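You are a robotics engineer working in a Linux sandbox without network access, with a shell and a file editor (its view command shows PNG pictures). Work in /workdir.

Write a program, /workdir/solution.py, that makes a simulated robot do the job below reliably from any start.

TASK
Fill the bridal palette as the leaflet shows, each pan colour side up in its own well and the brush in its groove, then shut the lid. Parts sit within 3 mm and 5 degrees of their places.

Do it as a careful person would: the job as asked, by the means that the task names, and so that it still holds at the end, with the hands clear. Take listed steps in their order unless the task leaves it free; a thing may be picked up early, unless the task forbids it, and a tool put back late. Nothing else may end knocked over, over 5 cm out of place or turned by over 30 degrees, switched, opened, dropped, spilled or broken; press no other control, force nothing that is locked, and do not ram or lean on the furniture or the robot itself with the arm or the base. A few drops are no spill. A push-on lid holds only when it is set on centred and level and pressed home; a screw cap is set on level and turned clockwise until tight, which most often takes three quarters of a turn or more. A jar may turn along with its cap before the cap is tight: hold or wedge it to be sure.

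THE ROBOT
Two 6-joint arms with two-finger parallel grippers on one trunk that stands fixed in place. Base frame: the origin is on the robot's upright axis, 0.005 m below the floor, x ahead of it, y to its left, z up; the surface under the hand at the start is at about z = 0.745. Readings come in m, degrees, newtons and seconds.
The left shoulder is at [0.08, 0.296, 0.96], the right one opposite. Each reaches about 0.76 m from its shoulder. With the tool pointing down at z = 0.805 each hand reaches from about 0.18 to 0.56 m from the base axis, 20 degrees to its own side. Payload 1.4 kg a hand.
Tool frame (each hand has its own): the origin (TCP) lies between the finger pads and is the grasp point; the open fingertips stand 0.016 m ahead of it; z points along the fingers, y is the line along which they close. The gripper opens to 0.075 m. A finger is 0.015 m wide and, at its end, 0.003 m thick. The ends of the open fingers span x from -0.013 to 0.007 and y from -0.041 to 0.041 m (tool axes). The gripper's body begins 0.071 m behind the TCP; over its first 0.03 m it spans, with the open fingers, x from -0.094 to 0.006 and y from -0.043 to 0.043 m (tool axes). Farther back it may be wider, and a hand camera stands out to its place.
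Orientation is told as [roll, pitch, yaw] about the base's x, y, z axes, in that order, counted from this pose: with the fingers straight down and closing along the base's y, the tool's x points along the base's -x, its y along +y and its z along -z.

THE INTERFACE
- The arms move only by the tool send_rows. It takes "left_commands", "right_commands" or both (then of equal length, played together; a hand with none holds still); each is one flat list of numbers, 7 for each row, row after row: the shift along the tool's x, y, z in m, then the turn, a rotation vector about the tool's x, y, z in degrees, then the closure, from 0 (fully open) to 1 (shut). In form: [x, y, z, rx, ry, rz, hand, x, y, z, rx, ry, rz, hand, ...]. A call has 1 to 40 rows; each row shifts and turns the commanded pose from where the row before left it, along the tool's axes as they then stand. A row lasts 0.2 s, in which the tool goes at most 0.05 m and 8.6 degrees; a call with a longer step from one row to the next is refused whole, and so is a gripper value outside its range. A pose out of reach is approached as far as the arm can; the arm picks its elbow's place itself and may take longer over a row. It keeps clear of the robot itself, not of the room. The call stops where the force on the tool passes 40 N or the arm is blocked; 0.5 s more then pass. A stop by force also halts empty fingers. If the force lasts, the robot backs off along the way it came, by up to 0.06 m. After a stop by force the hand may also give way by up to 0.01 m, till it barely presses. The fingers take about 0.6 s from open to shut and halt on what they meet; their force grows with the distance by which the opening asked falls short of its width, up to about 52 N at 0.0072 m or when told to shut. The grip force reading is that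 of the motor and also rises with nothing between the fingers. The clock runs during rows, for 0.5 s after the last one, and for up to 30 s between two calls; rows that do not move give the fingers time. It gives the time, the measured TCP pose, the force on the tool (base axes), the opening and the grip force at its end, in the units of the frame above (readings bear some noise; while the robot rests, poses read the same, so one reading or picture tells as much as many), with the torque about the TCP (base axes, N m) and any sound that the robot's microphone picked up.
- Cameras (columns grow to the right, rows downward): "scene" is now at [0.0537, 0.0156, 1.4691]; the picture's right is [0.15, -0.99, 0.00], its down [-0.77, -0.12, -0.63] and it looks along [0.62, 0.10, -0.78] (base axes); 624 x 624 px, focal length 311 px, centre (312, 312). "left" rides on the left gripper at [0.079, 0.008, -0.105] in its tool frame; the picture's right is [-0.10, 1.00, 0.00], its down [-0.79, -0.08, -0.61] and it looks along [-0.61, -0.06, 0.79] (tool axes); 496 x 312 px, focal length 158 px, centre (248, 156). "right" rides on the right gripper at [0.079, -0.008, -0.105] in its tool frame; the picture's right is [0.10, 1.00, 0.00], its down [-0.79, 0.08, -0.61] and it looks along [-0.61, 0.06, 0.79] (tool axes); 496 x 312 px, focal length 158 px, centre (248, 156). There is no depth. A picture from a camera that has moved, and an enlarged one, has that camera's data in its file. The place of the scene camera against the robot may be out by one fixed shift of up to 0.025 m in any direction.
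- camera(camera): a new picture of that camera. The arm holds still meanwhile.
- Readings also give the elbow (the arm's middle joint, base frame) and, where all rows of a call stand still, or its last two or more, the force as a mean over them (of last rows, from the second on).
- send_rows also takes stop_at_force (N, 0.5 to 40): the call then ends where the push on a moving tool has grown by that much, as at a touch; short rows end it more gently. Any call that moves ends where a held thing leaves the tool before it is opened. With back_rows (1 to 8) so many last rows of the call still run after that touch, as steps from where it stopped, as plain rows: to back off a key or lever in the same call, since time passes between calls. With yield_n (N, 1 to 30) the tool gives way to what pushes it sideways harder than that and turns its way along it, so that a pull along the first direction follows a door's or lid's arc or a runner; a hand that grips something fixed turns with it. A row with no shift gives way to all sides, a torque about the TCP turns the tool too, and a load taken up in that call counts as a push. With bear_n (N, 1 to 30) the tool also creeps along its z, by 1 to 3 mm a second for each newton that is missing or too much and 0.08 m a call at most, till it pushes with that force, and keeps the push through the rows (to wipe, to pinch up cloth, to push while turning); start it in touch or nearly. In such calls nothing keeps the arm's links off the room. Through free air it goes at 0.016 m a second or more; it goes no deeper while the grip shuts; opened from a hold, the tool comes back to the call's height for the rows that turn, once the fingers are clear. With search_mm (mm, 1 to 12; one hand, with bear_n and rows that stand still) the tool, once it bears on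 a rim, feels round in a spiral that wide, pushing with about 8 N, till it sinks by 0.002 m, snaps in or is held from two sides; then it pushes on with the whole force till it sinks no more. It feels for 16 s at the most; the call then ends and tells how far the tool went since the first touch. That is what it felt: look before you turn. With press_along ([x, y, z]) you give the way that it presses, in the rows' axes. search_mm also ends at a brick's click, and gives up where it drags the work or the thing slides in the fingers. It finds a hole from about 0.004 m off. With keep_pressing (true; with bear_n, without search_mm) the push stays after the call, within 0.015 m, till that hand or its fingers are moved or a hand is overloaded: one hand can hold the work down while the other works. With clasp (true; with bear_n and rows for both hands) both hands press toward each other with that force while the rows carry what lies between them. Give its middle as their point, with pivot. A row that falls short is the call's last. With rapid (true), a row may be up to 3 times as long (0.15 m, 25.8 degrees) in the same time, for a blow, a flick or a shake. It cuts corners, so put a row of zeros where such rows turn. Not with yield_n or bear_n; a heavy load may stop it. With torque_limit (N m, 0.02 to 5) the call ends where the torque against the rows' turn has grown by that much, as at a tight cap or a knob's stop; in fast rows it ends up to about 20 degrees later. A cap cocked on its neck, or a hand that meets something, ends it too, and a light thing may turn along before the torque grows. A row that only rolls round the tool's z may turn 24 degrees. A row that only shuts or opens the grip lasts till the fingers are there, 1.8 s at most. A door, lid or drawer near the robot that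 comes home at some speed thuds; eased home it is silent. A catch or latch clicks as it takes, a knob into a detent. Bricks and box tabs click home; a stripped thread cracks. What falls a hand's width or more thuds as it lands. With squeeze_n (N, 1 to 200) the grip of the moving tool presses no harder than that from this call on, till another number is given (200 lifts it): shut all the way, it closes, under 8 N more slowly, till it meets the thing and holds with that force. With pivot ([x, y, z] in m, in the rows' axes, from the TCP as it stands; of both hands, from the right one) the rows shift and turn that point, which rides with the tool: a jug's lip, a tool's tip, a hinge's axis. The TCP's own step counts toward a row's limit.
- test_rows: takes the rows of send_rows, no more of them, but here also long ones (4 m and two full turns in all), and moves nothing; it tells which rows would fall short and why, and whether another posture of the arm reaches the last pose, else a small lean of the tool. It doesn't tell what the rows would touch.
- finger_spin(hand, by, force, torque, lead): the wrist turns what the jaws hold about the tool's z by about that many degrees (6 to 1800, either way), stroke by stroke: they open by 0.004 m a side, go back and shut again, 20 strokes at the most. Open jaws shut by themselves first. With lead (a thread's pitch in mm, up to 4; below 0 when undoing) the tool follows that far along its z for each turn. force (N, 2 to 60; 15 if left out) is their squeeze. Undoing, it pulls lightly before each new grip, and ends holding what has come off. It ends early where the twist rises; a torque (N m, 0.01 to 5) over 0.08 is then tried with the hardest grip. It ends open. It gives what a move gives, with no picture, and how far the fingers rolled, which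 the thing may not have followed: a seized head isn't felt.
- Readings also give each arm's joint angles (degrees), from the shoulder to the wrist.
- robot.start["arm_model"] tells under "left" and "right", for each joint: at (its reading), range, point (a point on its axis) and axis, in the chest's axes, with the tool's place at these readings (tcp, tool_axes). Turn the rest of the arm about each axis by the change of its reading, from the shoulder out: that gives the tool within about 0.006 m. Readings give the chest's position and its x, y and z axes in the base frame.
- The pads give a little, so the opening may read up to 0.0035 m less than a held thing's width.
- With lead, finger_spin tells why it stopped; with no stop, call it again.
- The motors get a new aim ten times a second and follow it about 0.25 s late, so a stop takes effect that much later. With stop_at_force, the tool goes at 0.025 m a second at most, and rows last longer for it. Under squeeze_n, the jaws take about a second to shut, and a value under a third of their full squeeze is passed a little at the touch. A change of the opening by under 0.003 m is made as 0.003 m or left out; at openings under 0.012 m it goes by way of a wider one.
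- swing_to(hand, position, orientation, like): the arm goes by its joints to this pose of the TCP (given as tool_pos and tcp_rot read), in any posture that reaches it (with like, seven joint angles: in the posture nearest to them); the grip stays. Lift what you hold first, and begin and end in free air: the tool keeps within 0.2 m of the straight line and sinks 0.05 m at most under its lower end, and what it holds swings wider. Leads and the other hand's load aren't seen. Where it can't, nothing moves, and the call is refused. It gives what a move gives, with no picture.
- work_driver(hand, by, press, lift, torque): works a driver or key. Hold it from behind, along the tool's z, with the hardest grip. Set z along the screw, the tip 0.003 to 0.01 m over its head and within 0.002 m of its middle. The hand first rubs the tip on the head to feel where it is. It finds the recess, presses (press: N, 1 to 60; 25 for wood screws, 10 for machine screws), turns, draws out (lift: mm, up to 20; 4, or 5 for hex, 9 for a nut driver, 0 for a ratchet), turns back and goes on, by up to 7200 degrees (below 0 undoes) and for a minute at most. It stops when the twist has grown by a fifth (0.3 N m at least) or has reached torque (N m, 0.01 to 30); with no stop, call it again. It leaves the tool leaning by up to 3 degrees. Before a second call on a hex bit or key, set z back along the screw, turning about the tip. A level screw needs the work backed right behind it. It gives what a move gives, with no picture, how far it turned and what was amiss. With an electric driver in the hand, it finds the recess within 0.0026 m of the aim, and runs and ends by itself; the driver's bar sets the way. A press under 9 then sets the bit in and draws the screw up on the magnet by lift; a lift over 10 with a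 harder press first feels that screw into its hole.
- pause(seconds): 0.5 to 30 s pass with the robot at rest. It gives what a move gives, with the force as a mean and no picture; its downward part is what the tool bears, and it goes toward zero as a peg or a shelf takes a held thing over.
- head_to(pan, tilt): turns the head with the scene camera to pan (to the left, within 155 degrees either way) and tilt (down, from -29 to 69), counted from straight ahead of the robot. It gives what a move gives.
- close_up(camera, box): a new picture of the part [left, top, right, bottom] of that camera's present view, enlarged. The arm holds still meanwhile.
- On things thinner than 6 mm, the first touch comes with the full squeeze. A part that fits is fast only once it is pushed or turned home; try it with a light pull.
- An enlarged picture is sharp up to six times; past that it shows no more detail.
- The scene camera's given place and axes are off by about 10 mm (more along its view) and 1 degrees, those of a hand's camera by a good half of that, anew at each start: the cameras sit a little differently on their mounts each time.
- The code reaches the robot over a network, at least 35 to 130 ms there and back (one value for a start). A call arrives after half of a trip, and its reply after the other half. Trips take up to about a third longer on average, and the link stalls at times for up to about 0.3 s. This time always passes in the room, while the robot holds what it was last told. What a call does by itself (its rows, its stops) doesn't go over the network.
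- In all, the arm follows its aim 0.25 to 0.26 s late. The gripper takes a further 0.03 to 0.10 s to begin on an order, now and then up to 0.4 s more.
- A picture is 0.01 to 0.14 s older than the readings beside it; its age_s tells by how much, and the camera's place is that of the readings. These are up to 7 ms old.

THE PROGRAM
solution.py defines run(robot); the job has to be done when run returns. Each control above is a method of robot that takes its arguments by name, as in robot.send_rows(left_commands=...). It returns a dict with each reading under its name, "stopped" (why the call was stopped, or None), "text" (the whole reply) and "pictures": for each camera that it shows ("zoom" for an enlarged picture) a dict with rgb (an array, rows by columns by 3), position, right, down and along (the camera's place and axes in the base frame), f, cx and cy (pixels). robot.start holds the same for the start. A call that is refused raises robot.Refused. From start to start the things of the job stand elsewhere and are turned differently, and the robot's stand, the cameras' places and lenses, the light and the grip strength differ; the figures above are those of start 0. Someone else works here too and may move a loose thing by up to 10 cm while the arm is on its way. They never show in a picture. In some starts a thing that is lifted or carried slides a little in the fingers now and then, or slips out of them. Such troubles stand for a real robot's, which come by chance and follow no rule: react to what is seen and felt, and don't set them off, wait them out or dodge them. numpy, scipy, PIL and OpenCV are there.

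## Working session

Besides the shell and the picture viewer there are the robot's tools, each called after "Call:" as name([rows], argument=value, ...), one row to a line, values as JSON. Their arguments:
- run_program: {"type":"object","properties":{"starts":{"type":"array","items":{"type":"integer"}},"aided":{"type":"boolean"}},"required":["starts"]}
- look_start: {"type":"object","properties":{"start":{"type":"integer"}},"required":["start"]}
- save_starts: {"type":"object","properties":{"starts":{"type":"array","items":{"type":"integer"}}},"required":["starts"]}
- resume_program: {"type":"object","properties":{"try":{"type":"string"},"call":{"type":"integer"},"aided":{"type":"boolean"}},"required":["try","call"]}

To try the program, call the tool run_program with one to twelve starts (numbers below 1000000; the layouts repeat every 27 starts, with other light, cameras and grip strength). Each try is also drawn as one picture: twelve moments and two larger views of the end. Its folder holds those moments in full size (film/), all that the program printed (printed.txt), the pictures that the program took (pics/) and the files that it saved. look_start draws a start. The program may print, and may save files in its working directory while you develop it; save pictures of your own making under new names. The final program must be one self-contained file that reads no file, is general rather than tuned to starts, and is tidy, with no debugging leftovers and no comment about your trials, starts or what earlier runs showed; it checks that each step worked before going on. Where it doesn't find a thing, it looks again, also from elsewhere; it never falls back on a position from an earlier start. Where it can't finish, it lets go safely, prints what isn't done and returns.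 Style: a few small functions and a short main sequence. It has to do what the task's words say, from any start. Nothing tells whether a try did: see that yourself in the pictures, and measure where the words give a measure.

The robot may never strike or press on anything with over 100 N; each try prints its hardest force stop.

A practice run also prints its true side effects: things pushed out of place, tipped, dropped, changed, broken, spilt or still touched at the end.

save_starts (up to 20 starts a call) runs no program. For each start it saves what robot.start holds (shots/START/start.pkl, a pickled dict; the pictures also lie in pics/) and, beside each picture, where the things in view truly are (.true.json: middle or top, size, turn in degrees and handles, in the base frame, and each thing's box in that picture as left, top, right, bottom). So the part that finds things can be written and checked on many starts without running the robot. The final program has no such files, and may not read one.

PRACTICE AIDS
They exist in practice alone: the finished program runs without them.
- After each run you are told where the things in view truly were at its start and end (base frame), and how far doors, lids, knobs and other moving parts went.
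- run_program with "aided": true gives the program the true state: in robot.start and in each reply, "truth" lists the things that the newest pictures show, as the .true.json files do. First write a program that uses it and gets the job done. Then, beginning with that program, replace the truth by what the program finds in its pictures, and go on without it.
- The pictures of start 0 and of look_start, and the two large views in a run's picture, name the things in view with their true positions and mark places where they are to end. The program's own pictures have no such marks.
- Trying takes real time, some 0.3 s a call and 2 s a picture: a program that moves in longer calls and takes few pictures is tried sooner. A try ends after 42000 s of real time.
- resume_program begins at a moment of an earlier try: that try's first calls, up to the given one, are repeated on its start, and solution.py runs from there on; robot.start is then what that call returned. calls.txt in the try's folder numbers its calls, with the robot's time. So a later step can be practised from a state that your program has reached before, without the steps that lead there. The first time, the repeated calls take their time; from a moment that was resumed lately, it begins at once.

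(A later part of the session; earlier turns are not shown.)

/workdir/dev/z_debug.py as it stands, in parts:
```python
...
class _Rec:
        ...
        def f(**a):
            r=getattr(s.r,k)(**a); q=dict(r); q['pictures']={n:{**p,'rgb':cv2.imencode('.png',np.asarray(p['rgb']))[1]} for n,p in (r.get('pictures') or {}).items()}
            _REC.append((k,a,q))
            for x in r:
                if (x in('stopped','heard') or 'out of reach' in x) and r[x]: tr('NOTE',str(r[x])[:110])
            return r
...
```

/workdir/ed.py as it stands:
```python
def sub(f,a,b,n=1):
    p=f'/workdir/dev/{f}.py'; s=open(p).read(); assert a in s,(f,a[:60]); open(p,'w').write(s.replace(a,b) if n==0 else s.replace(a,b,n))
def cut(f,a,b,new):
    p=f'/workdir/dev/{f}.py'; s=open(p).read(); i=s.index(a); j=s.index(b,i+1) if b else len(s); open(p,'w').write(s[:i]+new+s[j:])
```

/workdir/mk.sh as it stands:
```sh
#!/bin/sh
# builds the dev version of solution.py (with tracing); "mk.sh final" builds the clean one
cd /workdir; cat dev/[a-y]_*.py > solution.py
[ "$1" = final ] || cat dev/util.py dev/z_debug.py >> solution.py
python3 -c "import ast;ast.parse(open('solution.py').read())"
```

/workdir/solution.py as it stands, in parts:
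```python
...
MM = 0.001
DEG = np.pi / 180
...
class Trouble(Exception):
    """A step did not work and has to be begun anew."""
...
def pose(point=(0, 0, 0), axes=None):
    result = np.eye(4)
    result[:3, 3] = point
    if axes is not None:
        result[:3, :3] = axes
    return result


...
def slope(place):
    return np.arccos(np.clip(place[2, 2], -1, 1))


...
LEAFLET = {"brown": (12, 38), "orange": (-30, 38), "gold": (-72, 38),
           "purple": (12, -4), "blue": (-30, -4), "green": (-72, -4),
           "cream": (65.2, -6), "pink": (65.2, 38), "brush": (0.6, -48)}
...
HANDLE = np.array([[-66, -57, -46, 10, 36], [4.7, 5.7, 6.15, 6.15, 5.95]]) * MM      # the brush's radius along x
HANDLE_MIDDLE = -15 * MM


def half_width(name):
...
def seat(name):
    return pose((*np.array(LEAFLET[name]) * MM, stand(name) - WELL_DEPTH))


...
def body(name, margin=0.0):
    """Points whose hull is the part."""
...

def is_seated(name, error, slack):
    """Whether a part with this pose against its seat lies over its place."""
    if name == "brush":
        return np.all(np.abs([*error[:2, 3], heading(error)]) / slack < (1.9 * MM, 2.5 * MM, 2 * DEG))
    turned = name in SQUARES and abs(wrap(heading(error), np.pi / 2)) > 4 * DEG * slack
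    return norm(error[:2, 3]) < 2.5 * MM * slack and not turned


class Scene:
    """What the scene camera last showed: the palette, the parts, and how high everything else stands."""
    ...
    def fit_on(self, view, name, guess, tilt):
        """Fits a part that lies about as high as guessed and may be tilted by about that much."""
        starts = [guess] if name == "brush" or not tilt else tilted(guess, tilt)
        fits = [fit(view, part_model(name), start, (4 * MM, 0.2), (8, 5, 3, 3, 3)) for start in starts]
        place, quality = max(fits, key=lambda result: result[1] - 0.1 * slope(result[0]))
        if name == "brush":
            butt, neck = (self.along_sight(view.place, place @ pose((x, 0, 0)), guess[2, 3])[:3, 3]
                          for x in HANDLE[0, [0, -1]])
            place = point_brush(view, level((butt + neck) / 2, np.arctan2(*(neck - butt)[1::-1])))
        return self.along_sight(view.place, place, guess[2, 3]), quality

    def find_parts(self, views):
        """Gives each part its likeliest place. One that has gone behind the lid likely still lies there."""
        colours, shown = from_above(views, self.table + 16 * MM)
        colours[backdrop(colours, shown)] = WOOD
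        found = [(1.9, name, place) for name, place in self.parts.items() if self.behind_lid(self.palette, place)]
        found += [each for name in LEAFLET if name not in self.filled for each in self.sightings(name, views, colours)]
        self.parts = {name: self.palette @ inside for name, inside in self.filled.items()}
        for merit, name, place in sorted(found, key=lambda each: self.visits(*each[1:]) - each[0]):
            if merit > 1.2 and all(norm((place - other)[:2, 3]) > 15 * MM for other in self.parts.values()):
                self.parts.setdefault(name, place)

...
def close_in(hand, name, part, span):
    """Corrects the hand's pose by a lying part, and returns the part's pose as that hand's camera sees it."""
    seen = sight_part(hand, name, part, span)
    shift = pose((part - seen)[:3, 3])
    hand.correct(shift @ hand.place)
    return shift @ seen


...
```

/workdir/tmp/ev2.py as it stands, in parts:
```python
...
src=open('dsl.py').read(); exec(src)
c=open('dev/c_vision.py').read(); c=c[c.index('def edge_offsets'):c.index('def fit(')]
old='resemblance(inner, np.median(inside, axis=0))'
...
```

Call:
run_program(starts=[546,541,560], aided=true)

```text
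start 546: the program ran to its end; ended at 790 s after 562 calls; force stops 0; side effects: none; picture: runs/032_start546/film.png
truly, at the start (base frame, m): bridal palette middle [0.547, -0.046, 0.75], turned 3.0 degrees; eyeshadow pan middle [0.651, -0.274, 0.756], turned -143.0 degrees; eyeshadow pan middle [0.528, 0.149, 0.756], turned 14.0 degrees; eyeshadow pan middle [0.558, -0.21, 0.756], turned 5.0 degrees; eyeshadow pan middle [0.483, 0.095, 0.756], turned 176.0 degrees; eyeshadow pan middle [0.563, 0.208, 0.756], turned 104.0 degrees; eyeshadow pan middle [0.459, 0.162, 0.756], turned -77.0 degrees; highlighter pan middle [0.582, -0.292, 0.756], turned 35.0 degrees; eyeshadow brush middle [0.418, -0.199, 0.748], turned 32.0 degrees; brush board middle [0.566, -0.292, 0.752], turned -85.0 degrees
truly, at the end (base frame, m): bridal palette middle [0.359, -0.059, 0.75], turned -92.0 degrees; eyeshadow pan middle [0.4, 0.011, 0.758], turned -94.0 degrees; eyeshadow pan middle [0.398, -0.03, 0.758], turned -13.0 degrees; eyeshadow pan middle [0.397, -0.073, 0.758], turned -62.0 degrees; eyeshadow pan middle [0.359, 0.013, 0.758], turned -172.0 degrees; eyeshadow pan middle [0.355, -0.071, 0.758], turned -93.0 degrees; highlighter pan middle [0.351, -0.124, 0.758], turned -2.0 degrees; eyeshadow brush middle [0.311, -0.059, 0.757], turned -92.0 degrees; brush board middle [0.566, -0.292, 0.752], turned -85.0 degrees; palette lid middle [0.358, -0.059, 0.768], turned to -0.0 degrees (shut 0.0, open 135.0)
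truly, parts that move: palette lid turns from 0 (shut) to 135 (open) degrees: 135 at the start, -0 to 135 on the way, -0 at the end
The palette is filled and its lid is shut.

start 541: the program ran to its end; ended at 590 s after 419 calls; force stops 0; side effects: none; picture: runs/032_start541/film.png
truly, at the start (base frame, m): bridal palette middle [0.464, 0.073, 0.741], turned -90.0 degrees; eyeshadow pan middle [0.422, -0.1, 0.747], turned 166.0 degrees; eyeshadow pan middle [0.455, 0.299, 0.747], turned -177.0 degrees; eyeshadow pan middle [0.49, -0.154, 0.747], turned -165.0 degrees; eyeshadow pan middle [0.396, 0.267, 0.747], turned -49.0 degrees; eyeshadow pan middle [0.565, 0.248, 0.747], turned 45.0 degrees; eyeshadow pan middle [0.402, 0.215, 0.747], turned -84.0 degrees; blusher pan middle [0.46, 0.354, 0.747], turned -18.0 degrees; highlighter pan middle [0.624, -0.071, 0.747], turned -121.0 degrees; eyeshadow brush middle [0.514, -0.274, 0.739], turned 171.0 degrees; pan board middle [0.48, 0.296, 0.737], turned -84.0 degrees; palette lid middle [0.588, 0.073, 0.791], turned to 135.0 degrees (shut 0.0, open 135.0); brush board middle [0.531, -0.151, 0.743], turned -84.0 degrees
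truly, at the end (base frame, m): bridal palette middle [0.366, 0.074, 0.741], turned -91.0 degrees; eyeshadow pan middle [0.405, 0.145, 0.749], turned -175.0 degrees; eyeshadow pan middle [0.404, 0.104, 0.749], turned 123.0 degrees; eyeshadow pan middle [0.403, 0.062, 0.749], turned -158.0 degrees; eyeshadow pan middle [0.363, 0.146, 0.749], turned -72.0 degrees; eyeshadow pan middle [0.362, 0.105, 0.749], turned 4.0 degrees; eyeshadow pan middle [0.361, 0.062, 0.749], turned -86.0 degrees; blusher pan middle [0.403, 0.008, 0.749], turned -1.0 degrees; highlighter pan middle [0.359, 0.009, 0.749], turned -91.0 degrees; eyeshadow brush middle [0.318, 0.075, 0.749], turned -91.0 degrees; pan board middle [0.48, 0.296, 0.737], turned -84.0 degrees
truly, parts that move: palette lid turns from 0 (shut) to 135 (open) degrees: 135 at the start, -0 to 135 on the way, -0 at the end
The palette is filled and its lid is shut.

start 560: the program ran to its end; ended at 506 s after 362 calls; force stops 0; side effects: none; picture: runs/032_start560/film.png
truly, at the start (base frame, m): bridal palette middle [0.492, 0.047, 0.754], turned -90.0 degrees; eyeshadow pan middle [0.573, -0.258, 0.76], turned 0.0 degrees; eyeshadow pan middle [0.586, 0.275, 0.76], turned 134.0 degrees; eyeshadow pan middle [0.504, -0.124, 0.76], turned -157.0 degrees; eyeshadow pan middle [0.526, 0.218, 0.76], turned -99.0 degrees; eyeshadow pan middle [0.443, 0.239, 0.76], turned -145.0 degrees; eyeshadow pan middle [0.483, 0.344, 0.76], turned -153.0 degrees; blusher pan middle [0.593, 0.211, 0.76], turned 111.0 degrees; highlighter pan middle [0.554, -0.189, 0.76], turned -141.0 degrees; eyeshadow brush middle [0.459, -0.18, 0.768], turned -84.0 degrees; pan board middle [0.502, 0.282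, 0.75], turned -85.0 degrees; palette lid middle [0.616, 0.048, 0.804], turned to 135.0 degrees (shut 0.0, open 135.0); brush board middle [0.55, -0.172, 0.757], turned -84.0 degrees
truly, at the end (base frame, m): bridal palette middle [0.365, 0.039, 0.754], turned -91.0 degrees; eyeshadow pan middle [0.404, 0.111, 0.762], turned 41.0 degrees; eyeshadow pan middle [0.403, 0.069, 0.762], turned 114.0 degrees; eyeshadow pan middle [0.403, 0.027, 0.762], turned 169.0 degrees; eyeshadow pan middle [0.361, 0.111, 0.762], turned -129.0 degrees; eyeshadow pan middle [0.361, 0.069, 0.762], turned 179.0 degrees; eyeshadow pan middle [0.361, 0.027, 0.762], turned 177.0 degrees; blusher pan middle [0.403, -0.026, 0.762], turned 89.0 degrees; highlighter pan middle [0.358, -0.026, 0.762], turned -90.0 degrees; eyeshadow brush middle [0.317, 0.04, 0.762], turned -91.0 degrees; pan board middle [0.502, 0.282, 0.75], turned -85.0 degrees
truly, parts that move: palette lid turns from 0 (shut) to 135 (open) degrees: 135 at the start, -0 to 135 on the way, -0 at the end
The palette is filled and its lid is shut.
```

```bash
cd /workdir && rm -f tmp/a.png; awk '$2>570 && $2<628 {printf "%s:%d%s ", $1,$2,substr($4,1,2)}' runs/031_start546/calls.txt; F=$(awk '$2>575 && $2<620 && $4=="close_up" {print $1}' runs/031_start546/calls.txt); echo; python3 - <<'E'
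import glob,os
d='/workdir/runs/031_start546'
C=[l.split() for l in open(d+'/calls.txt') if 'close_up' in l]
F=sorted(glob.glob(d+'/pics/*_zoom.png'),key=lambda f:int(f.split('/')[-1].split('_')[0])); print(len(C),len(F))
S=[f for c,f in zip(C,F) if 560<float(c[1])<619.5]
import cv2,numpy as np
ims=[cv2.resize(cv2.imread(f),(372,234)) for f in S[-12:]]
while len(ims)%4: ims.append(ims[0]*0)
cv2.imwrite('/workdir/tmp/a.png',np.vstack([np.hstack(ims[k:k+4]) for k in range(0,len(ims),4)]))
E
python3 sm.py runs/032_start546 | cut -c1-150
```

```text
421:570se 422:570cl 423:572se 424:574se 425:575se 426:575cl 427:577se 428:577cl 429:578se 430:581se 431:583se 432:588se 433:589sw 434:589cl 435:589cl 436:589cl 437:594se 438:594cl 439:597se 440:597cl 441:599se 442:602se 443:604se 444:604cl 445:607se 446:610se 447:614se 448:614cl 449:616se 450:617se 451:618se 452:619sw 453:619cl 454:619cl 455:620cl 456:626se 457:626cl 
214 214
== runs/032_start546
 -> 0 ['orange', 'green', 'pink'] [0.543, -0.047, 0.766] 2.70 
[17] DRAW to [0.35, -0.053] -28.20 R16 -> 0 ['green'] [0.363, -0.052, 0.766] -27.06 
[37] DRAW to [0.37, -0.046] -90.00 R0 -> 0  [0.37, -0.037, 0.766] -87.39 
[57] DRAW to [0.36, -0.055] -90.00 L0 -> 0  [0.355, -0.058, 0.766] -92.58 
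[77] brown R12 R15 stopped in row 18 (right hand): the held thing left the !![96] the right arm was stopped short R0 -> 0  
[318] cream R18 !![320] the cream is not where it was -> 6  TRUE green [1.1 0.5 0. ] 0
[402] brush R15 DOWN R13 -> 8  
[426] brush L9 L14 -> 8  TRUE brush [-1.9 -0.1 -1. ] 105
[528] LID -> 9  TRUE brush [1. 1. 0.] 97
 L20 R11 click pressed True | plain: 44 42 36 32 31 30 37 40 56
```

View /workdir/tmp/a.png

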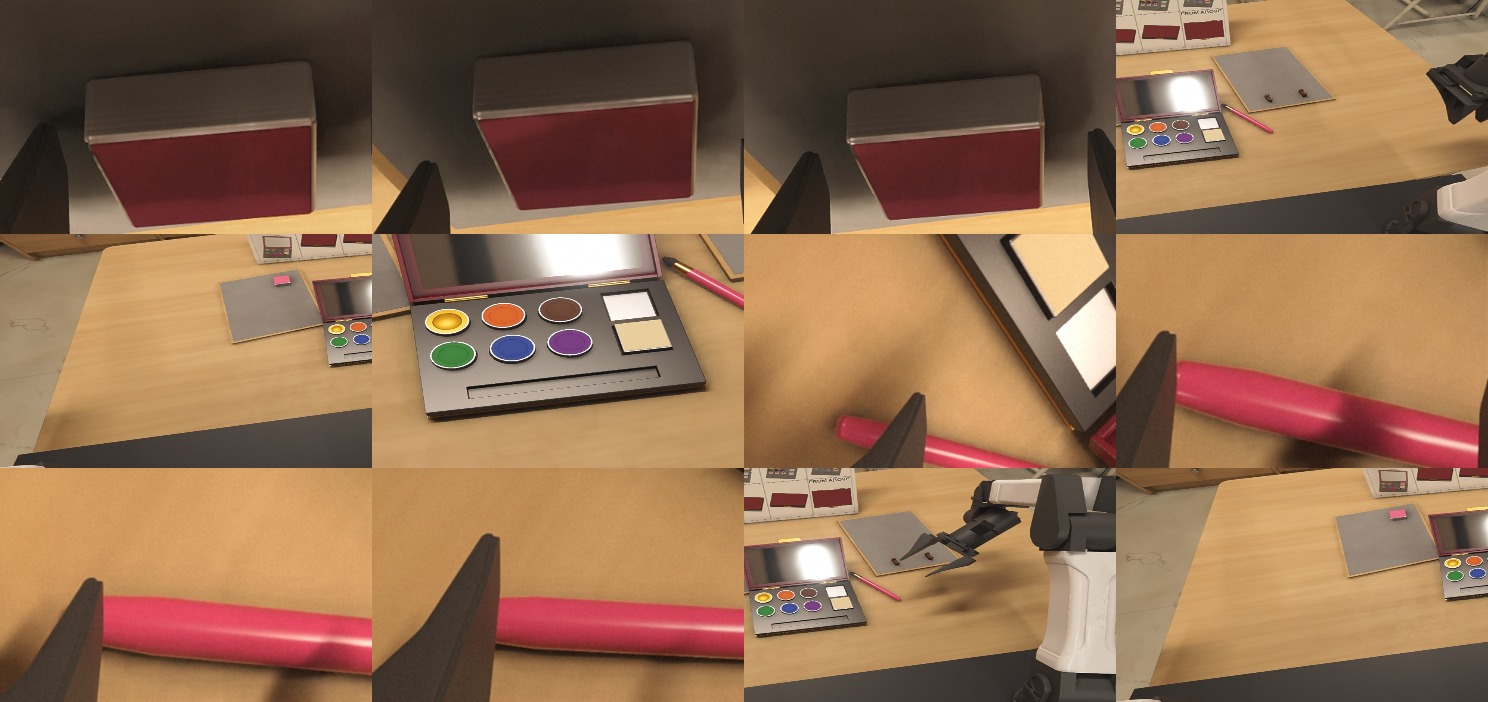

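```bash
cd /workdir && awk '$2>440 && $2<600 && $4=="swing_to" {printf "%s:%d ", $1,$2}' runs/031_start546/calls.txt; python3 - <<'E'
from ed import *
sub('e_scene','''def is_seated(''','''def overlap(name, place, other_name, other_place):
    """Whether the middle of either of two parts lies within the other."""
    return any(np.all(np.abs((inv(outer) @ inner)[:2, 3]) < body(kind).max(axis=0)[:2].clip(13 * MM))
               for kind, outer, inner in ((name, place, other_place), (other_name, other_place, place)))


def is_seated(''')
sub('e_scene','''all(norm((place - other)[:2, 3]) > 15 * MM for other in self.parts.values())''','''not any(overlap(name, place, *other) for other in self.parts.items())''')
sub('e_scene','''        place, quality = max(fits, key=lambda result: result[1] - 0.1 * slope(result[0]))
''','''        fits = [(place, quality) for place, quality in fits if slope(place) < STEEPEST or name == "brush"]
        place, quality = max(fits, key=lambda result: result[1] - 0.1 * slope(result[0]), default=(guess, 0.0))
''')
sub('c_vision','''HANDLE_MIDDLE = -15 * MM
''','''HANDLE_MIDDLE = -15 * MM
STEEPEST = 38 * DEG                          # no lying part leans more
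''')
sub('g_parts','''    shift = pose((part - seen)[:3, 3])
''','''    if slope(seen) > STEEPEST:
        raise Trouble(f"the {name} does not lie face up")
    shift = pose((part - seen)[:3, 3])
''')
E
./mk.sh; cat >> solution.py <<'E'
_si=Scene.__init__
def _i(s,r): _si(s,r); s.just_laid=list(LEAFLET)[:7]; s.filled={n:seat(n) for n in s.just_laid}
Scene.__init__=_i
_r2=run
def run(robot):
    robot.start['pictures']={c:robot.camera(camera=c)['pictures'][c] for c in('scene','left','right')}
    _r2(robot)
def shut_lid(*a): return True
E
```

```text
350:472 391:529 433:589 
```

Call:
resume_program(try="031_start546", call=350, aided=true)

```text
start 546: the program ran to its end; ended at 486 s after 20 calls; force stops 0; side effects: none; picture: runs/033_start546/film.png
truly, at the start (base frame, m): bridal palette middle [0.547, -0.046, 0.75], turned 3.0 degrees; eyeshadow pan middle [0.651, -0.274, 0.756], turned -143.0 degrees; eyeshadow pan middle [0.528, 0.149, 0.756], turned 14.0 degrees; eyeshadow pan middle [0.558, -0.21, 0.756], turned 5.0 degrees; eyeshadow pan middle [0.483, 0.095, 0.756], turned 176.0 degrees; eyeshadow pan middle [0.563, 0.208, 0.756], turned 104.0 degrees; eyeshadow pan middle [0.459, 0.162, 0.756], turned -77.0 degrees; highlighter pan middle [0.582, -0.292, 0.756], turned 35.0 degrees; eyeshadow brush middle [0.418, -0.199, 0.748], turned 32.0 degrees; brush board middle [0.566, -0.292, 0.752], turned -85.0 degrees
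truly, at the end (base frame, m): bridal palette middle [0.372, -0.056, 0.75], turned -90.0 degrees; eyeshadow pan middle [0.411, 0.016, 0.758], turned -92.0 degrees; eyeshadow pan middle [0.41, -0.026, 0.758], turned -3.0 degrees; eyeshadow pan middle [0.41, -0.069, 0.758], turned 4.0 degrees; eyeshadow pan middle [0.368, 0.016, 0.758], turned -179.0 degrees; eyeshadow pan middle [0.369, -0.027, 0.758], turned 67.0 degrees; eyeshadow pan middle [0.368, -0.068, 0.758], turned -82.0 degrees; blusher pan middle [0.628, 0.116, 0.756], turned -86.0 degrees; highlighter pan middle [0.366, -0.122, 0.758], turned 0.0 degrees; eyeshadow brush middle [0.418, -0.199, 0.748], turned 32.0 degrees; brush board middle [0.566, -0.292, 0.752], turned -85.0 degrees
truly, parts that move: palette lid turns from 0 (shut) to 135 (open) degrees: 135 at the start, 134.9 to 135 on the way, 135 at the end
CRASH
```

```bash
cd /workdir && tail -n 8 runs/033_start546/trace.txt | cut -c1-160; head -4 runs/033_start546/trace.txt | cut -c1-160
```

```text
  File "solution.py", line 819, in find_palette
    self.check_seats(view, place)
    ~~~~~~~~~~~~~~~~^^^^^^^^^^^^^
  File "solution.py", line 828, in check_seats
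    slacks.update({name: min(2, 1 + self.visits(name, self.palette @ seat(name)) / 6) for name in self.just_laid})
                                                      ~~~~~~~~~~~~~^~~~~~~~~~~~
ValueError: matmul: Input operand 0 does not have enough dimensions (has 0, gufunc core with signature (n?,k),(k,m?)->(n?,m?) requires 1)

[5] mount left [-3.59  4.6  10.11]
[10] mount right [-1.39 -2.78  0.02]
[17] TROUBLE Traceback (most recent call last):
  File "solution.py", line 1625, in g
```

```bash
cd /workdir; ls dev; cat mk.sh; tail -60 solution.py
```

```text
a_geom.py
c_vision.py
d_arm.py
e_scene.py
exp1.py
exp2.py
exp3.py
exp4.py
f_plan.py
g_parts.py
h_palette.py
i_main.py
kin.py
util.py
z_debug.py
#!/bin/sh
# builds the dev version of solution.py (with tracing); "mk.sh final" builds the clean one
cd /workdir; cat dev/[a-y]_*.py > solution.py
[ "$1" = final ] || cat dev/util.py dev/z_debug.py >> solution.py
python3 -c "import ast;ast.parse(open('solution.py').read())"
_mg=Scene.map_ground
def _map(s,views):
    raw=[View({'rgb':v.rgb*255,'f':v.focus,'cx':v.centre[0]+.5,'cy':v.centre[1]+.5},v.place) for v in views]
    _mg(s,views); _ST['scene']=s; _F.clear(); _img(mapim(s,raw),'map')
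    tr('survey pal',s.palette[:3,3].round(3).tolist(),heading(s.palette)/DEG,'missing',[k for k in LEAFLET if k not in s.parts],'filled',len(s.filled),[(k,((p-seat(k))[:2,3]*1000).round(1).tolist(),round(slope(p)/DEG)) for k,p in list(s.filled.items())[-1:]],_ST.get('last') and _truth(_ST['last']))
Scene.map_ground=_map
_sf=Hand.sight_fingers
def _sight(h): m=h.mount.copy(); _sf(h); tr('mount',h.side,(h.mount-m)[:3,3]*1000)
Hand.sight_fingers=_sight
_rng=np.random.default_rng(3)
def DROP(): d=_rng.random()<.5; tr('   touch',d); return d
def JITTER(): return pose((*_rng.uniform(-2.5,2.5,2)*MM,0))
_NAMES='gold orange brown green blue purple pink cream brush'.split()
def _truth(n):
    for k,a,r in _REC[::-1]:
        t=r.get('truth')
        if k=='close_up' and t: break
    else: return ''
    p=[x for x in t if x['name']=='bridal palette']
    if not p: return ''
    P=level(np.array(p[0]['centre'])+UP*.008,p[0]['yaw']*DEG)@pose((*seat(n)[:2,3],0))
    c=[(carry(inv(P),x['centre'])*1000,x['tilt']) for x in t if x['name'].endswith('w brush' if n=='brush' else ' pan')]
    if not c: return ''
    e,tl=min(c,key=lambda x:norm(x[0])); return f'TRUE {n} {e.round(1)} {tl}'
_lg=let_go
def let_go(h,*a): _ST['last']=h.holding and h.holding[0]; b=h.read; _lg(h,*a); tr('   let_go moved',diff(h.read,b).round(1),h.opening*1000,_ST['last'] and _truth(_ST['last']))

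def _logged(name):
    f=globals()[name]
    def g(*a):
        try: return f(*a)
        except Exception as t: tr('TROUBLE',t if isinstance(t,Trouble) else traceback.format_exc()); raise
    globals()[name]=g
for _n in('fill_palette','shut_lid','stand_back'): _logged(_n)
_wrap('press_lid',lambda r,s,h:tr('NOTE pressed',r))
_run=run
def run(robot):
    global _rng; _rng=np.random.default_rng(int(robot.start['left_tool_pos'][0]*1e4))
    try: _run(_Rec(robot))
    except Exception: tr(traceback.format_exc()); print('CRASH')
    open(_OUT+'/trace.txt','w').write('\n'.join(_T)+'\n')
    pickle.dump(_DS,open(_OUT+'/ds.pkl','wb'))
    if _OUT=='.': pickle.dump((robot.start,_REC),open('rec.pkl','wb'))
_se=Hand.settle; _go=Hand.go; _SE=[]
def _settle(h,t):
    log=[]
    def g(*p,**k):
        q0=h.joints; _go(h,*p,**k); q=inverse(h.side,h.as_read(t)); log.append(dict(want=(q-q0)/DEG,short=(q-h.joints)/DEG,trend=h.trend,lead=(inverse(h.side,h.aim)-h.joints)/DEG,err=(h.place-t)[:3,3]*1000,q=h.joints/DEG,i=len(_REC),side=h.side))
    h.go=g
    try: _se(h,t)
    finally: del h.go; _SE.append(log); pickle.dump(_SE,open(_OUT+'/se.pkl','wb'))
Hand.settle=_settle
_si=Scene.__init__
def _i(s,r): _si(s,r); s.just_laid=list(LEAFLET)[:7]; s.filled={n:seat(n) for n in s.just_laid}
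Scene.__init__=_i
_r2=run
def run(robot):
    robot.start['pictures']={c:robot.camera(camera=c)['pictures'][c] for c in('scene','left','right')}
    _r2(robot)
def shut_lid(*a): return True
```

```bash
cd /workdir; wc -l dev/*.py; ls runs | tail -20
```

```text
   86 dev/a_geom.py
  349 dev/c_vision.py
  243 dev/d_arm.py
  279 dev/e_scene.py
   35 dev/exp1.py
   30 dev/exp2.py
   49 dev/exp3.py
   49 dev/exp4.py
  100 dev/f_plan.py
  189 dev/g_parts.py
  173 dev/h_palette.py
   92 dev/i_main.py
   41 dev/kin.py
   27 dev/util.py
  108 dev/z_debug.py
 1850 total
030_start281
030_start282
030_start285
030_start292
031_start540
031_start541
031_start542
031_start546
031_start548
031_start553
031_start554
031_start556
031_start557
031_start558
031_start559
031_start560
032_start541
032_start546
032_start560
033_start546
```

```bash
cd /workdir; ./mk.sh final; awk 'length>120' solution.py; cat dev/a_geom.py dev/c_vision.py
```

```text
"""Fills the bridal palette as its leaflet shows and shuts the lid.

The scene camera finds the things. Each grip and each fit is then steered by the hand's own camera,
which measures the part against the fingers and against its well. Lengths are in m, poses are 4x4.
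"""
import itertools
from collections import Counter
from contextlib import suppress

import cv2
import numpy as np
from numpy.linalg import inv, norm
from scipy.spatial.transform import Rotation

MM = 0.001
DEG = np.pi / 180
UP = np.array([0.0, 0.0, 1.0])
DOWNWARD = np.diag([-1.0, 1.0, -1.0])


class Trouble(Exception):
    """A step did not work and has to be begun anew."""


# ---------------------------------------------------------------- poses

def pose(point=(0, 0, 0), axes=None):
    result = np.eye(4)
    result[:3, 3] = point
    if axes is not None:
        result[:3, :3] = axes
    return result


def spin(vector):
    return cv2.Rodrigues(np.asarray(vector, float))[0]


def spin_vector(axes):
    return Rotation.from_matrix(axes[:3, :3]).as_rotvec()


def level(point, yaw):
    return pose(point, spin(UP * yaw))


def heading(place):
    return np.arctan2(-place[0, 1], place[1, 1])


def slope(place):
    return np.arccos(np.clip(place[2, 2], -1, 1))


def wrap(angle, period=2 * np.pi):
    return (angle + period / 2) % period - period / 2


def carry(place, points):
    """Points given in the frame of a pose, or of each of many poses, as they lie outside it."""
    shift = place[..., None, :3, 3] if place.ndim > 2 else place[:3, 3]
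    return np.asarray(points) @ np.swapaxes(place[..., :3, :3], -1, -2) + shift


def lattice(*axes):
    return np.array(list(itertools.product(*axes)), float)


def raised(place, height):
    return pose(UP * height) @ place


def blend(start, end, share):
    turn = spin(spin_vector(end[:3, :3] @ start[:3, :3].T) * share)
    return pose(start[:3, 3] + share * (end[:3, 3] - start[:3, 3]), turn @ start[:3, :3])


def step_count(start, end, stride, turn):
    step = inv(start) @ end
    return int(max(norm(step[:3, 3]) / stride, norm(spin_vector(step)) / turn)) + 1


def hand_pose(point, yaw, lean, bank=0.0):
    """Fingers at a point, leaning from straight down toward the direction yaw, and sideways by bank."""
    return pose(point, spin(UP * yaw) @ spin([bank, 0, 0]) @ spin([0, -lean, 0]) @ DOWNWARD)


# ---------------------------------------------------------------- the things

# The leaflet: the parts in the order of its steps, and their places in mm from the middle of the palette's top,
# with x toward the square wells and y toward the hinge. The brush's bristles point along x.
LEAFLET = {"brown": (12, 38), "orange": (-30, 38), "gold": (-72, 38),
           "purple": (12, -4), "blue": (-30, -4), "green": (-72, -4),
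           "cream": (65.2, -6), "pink": (65.2, 38), "brush": (0.6, -48)}
SQUARES = ("cream", "pink")
# Hue and its spread in degrees, least and most saturation, in a picture that is balanced on the table's wood.
WOOD = np.array([0.76, 0.58, 0.36])
COLOURS = {"brown": (15, 10, 0.3, 0.68), "orange": (19, 8, 0.68, 1), "gold": (37, 11, 0.7, 1),
           "purple": (300, 24, 0.3, 1), "blue": (230, 22, 0.28, 1), "green": (115, 30, 0.3, 1),
           "cream": (39, 12, 0.2, 0.45), "pink": (351, 13, 0.33, 0.8), "brush": (352, 13, 0.4, 1),
           "lid": (358, 25, 0.15, 1), "wood": (32, 9, 0.38, 0.85), "felt": (25, 40, 0.05, 0.36)}
PALETTE = np.array([98, 66, 16]) * MM        # half length, half width, height
HINGE, LID_LENGTH, LID_THICKNESS, LID_OPEN = 68.5 * MM, 134 * MM, 11 * MM, 135 * DEG
WELL_DEPTH, PART_HEIGHT, BOARD_HEIGHT = 6 * MM, 12 * MM, 8 * MM
HANDLE = np.array([[-66, -57, -46, 10, 36], [4.7, 5.7, 6.15, 6.15, 5.95]]) * MM      # the brush's radius along x
HANDLE_MIDDLE = -15 * MM
STEEPEST = 38 * DEG                          # no lying part leans more


def half_width(name):
    return (6 if name == "brush" else 18 if name in SQUARES else 16) * MM


def stand(name):
    """How high a part's origin (a pan's top, the brush's axis) lies over what it rests on."""
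    return PART_HEIGHT / 2 if name == "brush" else PART_HEIGHT


def seat(name):
    return pose((*np.array(LEAFLET[name]) * MM, stand(name) - WELL_DEPTH))


def symmetries(name):
    if name == "brush":
        return np.array([pose(axes=spin([roll * DEG, 0, 0])) for roll in (0, -8, 8, -16, 16, -24, 24)])
    return np.array([level((0, 0, 0), yaw * DEG) for yaw in range(0, 360, 90 if name in SQUARES else 10)])


def body(name, margin=0.0):
    """Points whose hull is the part."""
    if name == "brush":
        return lattice((-1, 1), (-1, 1), (-1, 1)) * (np.array([66, 6, 6]) * MM + margin)
    half = half_width(name) + margin
    top = lattice((-half, half), (-half, half), (0,)) if name in SQUARES else circle(half, 16)[0]
    return np.vstack([top, top - UP * PART_HEIGHT])


def base_body(margin=0.0):
    return lattice((-1, 1), (-1, 1), (-1, 0)) * (PALETTE + (margin, margin, 0))


def lid_pose(angle):
    """The lid in the palette's frame: its origin is on the hinge, and when shut it lies along -y."""
    return pose((0, HINGE, 0), spin([-angle, 0, 0]))


def lid_body(margin=0.0):
    half = PALETTE[0] + margin
    return lattice((-half, half), (0, -LID_LENGTH - 4 * margin), (0, LID_THICKNESS + margin))


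def circle(radius, count=48):
    """Points of an outline and the way it runs there, anticlockwise."""
    angles = (np.arange(count) + 0.5) * 2 * np.pi / count
    outward = np.c_[np.cos(angles), np.sin(angles), 0 * angles]
    return radius * outward, np.cross(UP, outward)


def rectangle(half_x, half_y, count=48):
    outward = np.repeat([[1.0, 0, 0], [0, 1, 0], [-1, 0, 0], [0, -1, 0]], count // 4, axis=0)
    along = np.cross(UP, outward)
    return (outward + along * np.tile(np.linspace(-0.88, 0.88, count // 4), 4)[:, None]) * (half_x, half_y, 0), along


def pan_ring(name, margin, count=48):
    half = half_width(name) + margin
    return rectangle(half, half, count) if name in SQUARES else circle(half, count)


def powder_outline(name, count):
    return pan_ring(name, (-1.0 if name in SQUARES else -0.75) * MM, count)


def handle_outline(eye):
    """The border of the brush's coloured handle as seen from the eye."""
    toward = np.array([0, *eye[1:]]) / norm(eye[1:])
    across = np.cross(toward, (1, 0, 0))
    lengths, arc = np.linspace(-63, 33, 28), np.linspace(-1, 1, 9)
    grazing = np.arccos(6 * MM / norm(eye[1:]))
    runs = [(lengths, -grazing + 0 * lengths), (lengths[::-1], grazing + 0 * lengths), (36 + 0 * arc, arc),
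            (-66 + 0 * arc, np.pi + arc if eye[0] < HANDLE[0, 0] else -arc)]
    lines = [np.outer(x * MM, (1, 0, 0)) + np.interp(x * MM, *HANDLE)[:, None]
             * (np.outer(np.cos(angle), toward) + np.outer(np.sin(angle), across)) for x, angle in runs]
    along = np.vstack([np.diff(line, axis=0) for line in lines])
    return np.vstack([(line[1:] + line[:-1]) / 2 for line in lines]), along / norm(along, axis=1)[:, None]


def part_model(name):
    """A model tells for an eye in its own frame the edges in view: (points, directions, tone on their left)."""
    if name == "brush":
        return lambda eye: [(*handle_outline(eye), name)]
    return lambda eye: [(*powder_outline(name, 96), name)]


def floor_outline(name, eye):
    """The border of what shows of an empty well's bright floor."""
    middle = seat(name)[:3, 3] * (1, 1, 0)
    order = np.inf if name in SQUARES else 2
    rim, floor = (0.75 * MM, 0.0), (-0.9 * MM, 0.4 * MM - WELL_DEPTH)
    edges = []
    for (margin, height), (other_margin, other_height) in ((rim, floor), (floor, rim)):
        points, along = pan_ring(name, margin, 40)
        points = points + middle + UP * height
        through = eye + (points - eye) * (other_height - eye[2]) / (height - eye[2])
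        shown = norm((through - middle)[:, :2], order, axis=1) < half_width(name) + other_margin - 0.3 * MM
        edges.append((points[shown], along[shown], "bright"))
    return edges


def palette_model(filled):
    """The palette with the parts that are in it, given with their poses in its frame."""
    def model(eye):
        points, along = rectangle(*PALETTE[:2], 120)
        facing = np.sum(np.cross(along, UP) * (eye - points), axis=1) > 0
        clear = ~facing & (along[:, 0] > -0.5)
        edges = [(points[clear], -along[clear], "bright")]
        for name in list(LEAFLET)[:-1]:
            if name in filled:
                points, along = powder_outline(name, 32)
                edges.append((carry(filled[name], points), along @ filled[name][:3, :3].T, name))
            else:
                edges += floor_outline(name, eye)
        return edges
    return model


# ---------------------------------------------------------------- seeing

def camera_pose(picture):
    axes = np.column_stack([picture[key] for key in ("right", "down", "along")])
    return pose(picture["position"], Rotation.from_matrix(axes).as_matrix())


def balanced(rgb, gains):
    """Colours from 0 to about 1. Where glare has clipped the red, it is restored as far as any warm colour has it."""
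    colours = np.float32(rgb / 255 * gains)
    red, green, blue = np.moveaxis(colours, -1, 0)
    red += np.clip((rgb[..., 0] - 240.0) / 10, 0, 1) * np.maximum(0, blue + (green - blue) / 0.63 - red)
    return colours


class View:
    """A picture with its camera's pose."""

    def __init__(self, picture, place, gains=1.0):
        self.rgb = cv2.GaussianBlur(balanced(np.asarray(picture["rgb"]), gains), (0, 0), 0.7)
        self.place, self.focus = place, picture["f"]
        self.centre = np.array([picture["cx"], picture["cy"]]) - 0.5
        self.free = np.zeros(self.rgb.shape[:2], np.float32)
        self.free[3:-3, 3:-3] = 1

    def project(self, points):
        local = carry(inv(self.place), points)
        return self.centre + self.focus * local[..., :2] / np.maximum(local[..., 2:], 0.01)

    def eye(self, place):
        return carry(inv(place), self.place[:3, 3])

    def cover(self, points):
        """Rules out the part of the picture that a convex body hides."""
        hull = cv2.convexHull(np.int32(np.round(self.project(points))))
        cv2.fillConvexPoly(self.free, hull, 0)


class Camera:
    def __init__(self, robot, name):
        self.robot, self.name = robot, name
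        self.whole = robot.start["pictures"][name]
        colours = View(self.whole, pose()).rgb
        rows, columns = colours.shape[:2]
        colours = colours[rows // 3:, :] if name == "scene" else colours[:rows // 2, columns // 5:-columns // 5]
        self.gains = WOOD / np.median(colours[likeness(colours, "wood") > 0.5], axis=0)

    def view(self, place, points):
        """A new picture, enlarged to the points, with the camera at that pose."""
        pixels = View(self.whole, place).project(points)
        size = np.array(np.shape(self.whole["rgb"])[1::-1])
        low, high = np.clip([pixels.min(axis=0), pixels.max(axis=0)], 0, size)
        half = size / 2 * np.clip(np.max((high - low) / size), 1 / 7, 0.95)
        middle = np.clip((low + high) / 2, half, size - half)
        box = [int(value) for value in (*(middle - half), *(middle + half))]
        return View(self.robot.close_up(camera=self.name, box=box)["pictures"]["zoom"], place, self.gains)


def sample(image, pixels):
    grid = np.float32(pixels).reshape(-1, pixels.shape[-2], 2)
    return cv2.remap(image, grid, None, cv2.INTER_LINEAR).reshape(pixels.shape[:-1] + image.shape[2:])


def disc(radius):
    return cv2.getStructuringElement(cv2.MORPH_ELLIPSE, (2 * radius + 1, 2 * radius + 1))


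def likeness(rgb, tone, slack=0.0):
    """From 0 to 1, how well colours match one of COLOURS."""
    hsv = cv2.cvtColor(np.float32(rgb).reshape(1, -1, 3), cv2.COLOR_RGB2HSV).reshape(rgb.shape)
    hue, spread, least, most = COLOURS[tone]
    return (np.clip((spread - np.abs(wrap(hsv[..., 0] - hue, 360))) / 4 + 0.5 + slack, 0, 1)
            * np.clip(np.minimum(hsv[..., 1] - least, most + 0.04 - hsv[..., 1]) / 0.08 + 0.5 + slack, 0, 1))


def resemblance(rgb, own):
    """From 0 to 1, how well colours pass for a given one in more or less light."""
    ratios = np.log((rgb + 0.06) / (own + 0.06))
    return np.exp(-(ratios.mean(axis=-1) / 0.6) ** 2 - ratios.var(axis=-1) / 0.15 ** 2)


def edge_strength(inner, outer, tone):
    """How clearly the colours on the two sides of a line tell an edge of that tone."""
    scale = np.maximum(norm(inner, axis=-1), norm(outer, axis=-1)) + 0.05
    if tone == "bright":
        return np.maximum((inner - outer).sum(-1), 0) / 1.7 / scale
    return likeness(inner, tone, 0.5) * (1 - 0.5 * likeness(outer, tone)) * norm(inner - outer, axis=-1) / scale


def edges_in_view(view, model, place):
    """The model's edges at that pose: their points, the outward normals in the picture, and their tones."""
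    for points, along, tone in model(view.eye(place)):
        if len(points):
            run = view.project(carry(place, points + along * 1e-4)) - view.project(carry(place, points))
            yield carry(place, points), run[:, ::-1] * (-1, 1) / (norm(run, axis=1)[:, None] + 1e-12), tone


def seek(view, model, place, span, depths=(0,)):
    """Shifts the model across the line of sight to where its edges show best."""
    sight = place[:3, 3] - view.place[:3, 3]
    across = np.cross(sight, view.place[:3, 1])
    axes = np.array([axis / norm(axis) for axis in (across, np.cross(sight, across), sight)])
    steps = np.linspace(-span, span, 25)
    shifts = lattice(steps, steps, depths) @ axes
    reach = max(2.0, 0.09 * span * view.focus / norm(sight))
    score = np.zeros(len(shifts))
    for points, normals, tone in edges_in_view(view, model, place):
        pixels, normals = view.project(points[::2] + shifts[:, None]), normals[::2] * reach
        strength = edge_strength(sample(view.rgb, pixels - normals), sample(view.rgb, pixels + normals), tone)
        score += (np.minimum(strength, 0.5 if tone == "bright" else 0.15) * sample(view.free, pixels)).sum(axis=1)
    return pose(shifts[np.argmax(score * (1 - 0.1 * norm(shifts, axis=1) / span))]) @ place


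def edge_offsets(view, pixels, normals, tone, reach):
    """How far along each normal the true edge lies, in pixels; NaN where none shows.

    The cream powder looks much like its steel rim, so there the first edge from within counts, however faint.
    """
    rim = 3 + int(np.ptp(pixels, axis=0).max() / 30) if tone == "cream" else 0
    steps = np.arange(-reach - rim - 3, reach + 3.1, 0.5)
    lines = pixels[:, None] + normals[:, None] * steps[:, None]
    beside = normals[:, None, ::-1] * (1, -1)
    colours = sum(sample(view.rgb, lines + beside * side) for side in (-1.5, 0, 1.5)) / 3
    change = (colours[:, 2:] - colours[:, :-2])[:, 4:-4]
    inner, outer = colours[:, :-10], colours[:, 10:]
    free = sample(view.free, pixels) > 0.5
    if tone == "bright":
        steep = np.maximum(-change.sum(-1), 0) / 1.7
        fitting = edge_strength(inner, outer, tone) / (norm(outer, axis=-1) + 0.05)
        merit = steep * fitting
    else:
        steep = norm(change, axis=-1)
        inside = colours[:, :len(steps) // 2 - 2]
        inside = inside[(likeness(inside, tone, 1.5) > 0.5) & free[:, None]]
        if len(inside) < 20:
            return np.full(len(pixels), np.nan)
        shades = np.percentile(inside, (20, 50, 85) if tone == "cream" else (50,), axis=0)
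        fitting = np.max([resemblance(inner, shade) for shade in shades], axis=0)
        if reach < 4 and tone != "brush":
            deepest = inner[:, :1]
            fitting = fitting * np.exp(-(norm(inner - deepest, axis=-1) / (0.15 * norm(deepest, axis=-1) + 0.02)) ** 2)
        if tone == "cream":
            faintest = 0.025 * norm(inner[:, :1], axis=-1) + 3.5 * np.percentile(steep, 25)
            abrupt = np.pad(norm(change[:, 6:] - change[:, :-6], axis=-1), ((0, 0), (6, 0))) > faintest
            fitting = fitting * np.isin(np.cumsum(np.cumsum(abrupt, axis=1) > 0, axis=1), range(1, 7))
        merit = steep * fitting * (1 - 0.7 * likeness(outer, tone))
    rows = np.arange(len(pixels))
    peak = np.argmax(merit, axis=1)
    distinct = norm(inner - outer, axis=-1) > 0.04 * norm(inner, axis=-1) + 0.012
    shown = (fitting[rows, peak] > 0.25) & distinct[rows, peak]
    for _ in range(3):
        peak = np.clip(peak, 1, steep.shape[1] - 2)
        before, at, after = (steep[rows, peak + k] for k in (-1, 0, 1))
        offsets = steps[peak + 5] + 0.25 * (after - before) / np.maximum(2 * at - before - after, 1e-6)
        peak = peak + np.argmax([before, at, after], axis=0) - 1
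    shown &= (at >= before) & (at >= after) & free
    return np.where(shown, offsets, np.nan)


def fit(view, model, start, doubt, reaches=(12, 8, 5, 3, 3, 3)):
    """Fits a model's pose to the picture's edges. Doubt is how far off (m, rad) the start may be.

    Returns the pose and the share of the edges in view that were found where it puts them.
    """
    place, firmness = start, np.repeat(1 / np.array(doubt), 3)
    for reach in reaches:
        groups = list(edges_in_view(view, model, place))
        points, normals = (np.vstack([group[k] for group in groups]) for k in (0, 1))
        offsets = np.concatenate([edge_offsets(view, view.project(p), n, tone, reach) for p, n, tone in groups])
        in_view = np.sum(sample(view.free, view.project(points)) > 0.5)
        found = np.isfinite(offsets)
        if found.sum() < 12:
            return start, 0.0
        points, normals, offsets = points[found], normals[found], offsets[found]
        pull = np.sum((view.project(points + np.eye(3)[:, None] * 1e-5) - view.project(points)) * normals, -1).T / 1e-5
        slopes = np.c_[pull, np.cross(points - place[:3, 3], pull)]
        back = np.r_[start[:3, 3] - place[:3, 3], spin_vector(start @ inv(place))]
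        step = np.zeros(6)
        for width in reach * np.array([1, 0.6, 0.4, 0.3, 0.25]):
            weights = 1 / (1 + ((offsets - slopes @ step) / width) ** 2) ** 2 / (reach / 4) ** 2
            step = np.linalg.solve(slopes.T * weights @ slopes + np.diag(firmness ** 2),
                                   slopes.T * weights @ offsets + firmness ** 2 * back)
        place = pose(place[:3, 3] + step[:3], spin(step[3:]) @ place[:3, :3])
    close = np.abs(offsets - slopes @ step) < np.clip(0.5 * MM * norm(pull, axis=1), 1, 2)
    return place, close.sum() / max(in_view, 40)


def point_brush(view, handle):
    """The brush's pose from that of its handle's middle: its narrow head stands out beyond one of the two ends."""
    ways = [handle @ level((0, 0, 0), yaw) @ pose((-HANDLE_MIDDLE, 0, 0)) for yaw in (0, np.pi)]
    head = lattice(np.arange(39, 62, 2), (-10, 0, 10), (0,)).reshape(-1, 3, 3) * MM
    pixels = view.project(np.array([carry(way, head) for way in ways]))
    colours = np.log(sample(view.rgb, pixels) + 0.05)
    contrast = norm(np.diff(colours, axis=2), axis=3).min(axis=2).clip(0, 0.6)
    return ways[np.argmax(np.where(sample(view.free, pixels).min(axis=2) > 0.5, contrast, 0.25).mean(axis=1))]


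def fingertips(view, darkness):
    """The pixels of the two dark fingertips that rise from the picture's lower edge."""
    dark = np.uint8(view.rgb.max(axis=2) < darkness * np.percentile(view.rgb.max(axis=2), 70))
    solid = cv2.morphologyEx(dark, cv2.MORPH_OPEN, disc(4))
    labels = cv2.connectedComponents(solid)[1]
    tips = []
    for half in np.array_split(labels[-1], 2):
        finger = np.uint8(labels == np.bincount(half, half > 0).argmax())
        rows, columns = np.nonzero(cv2.dilate(finger, disc(8)) & dark)
        tips.append((columns[rows < rows.min() + 4].mean(), rows.min()))
    return np.array(tips)
```

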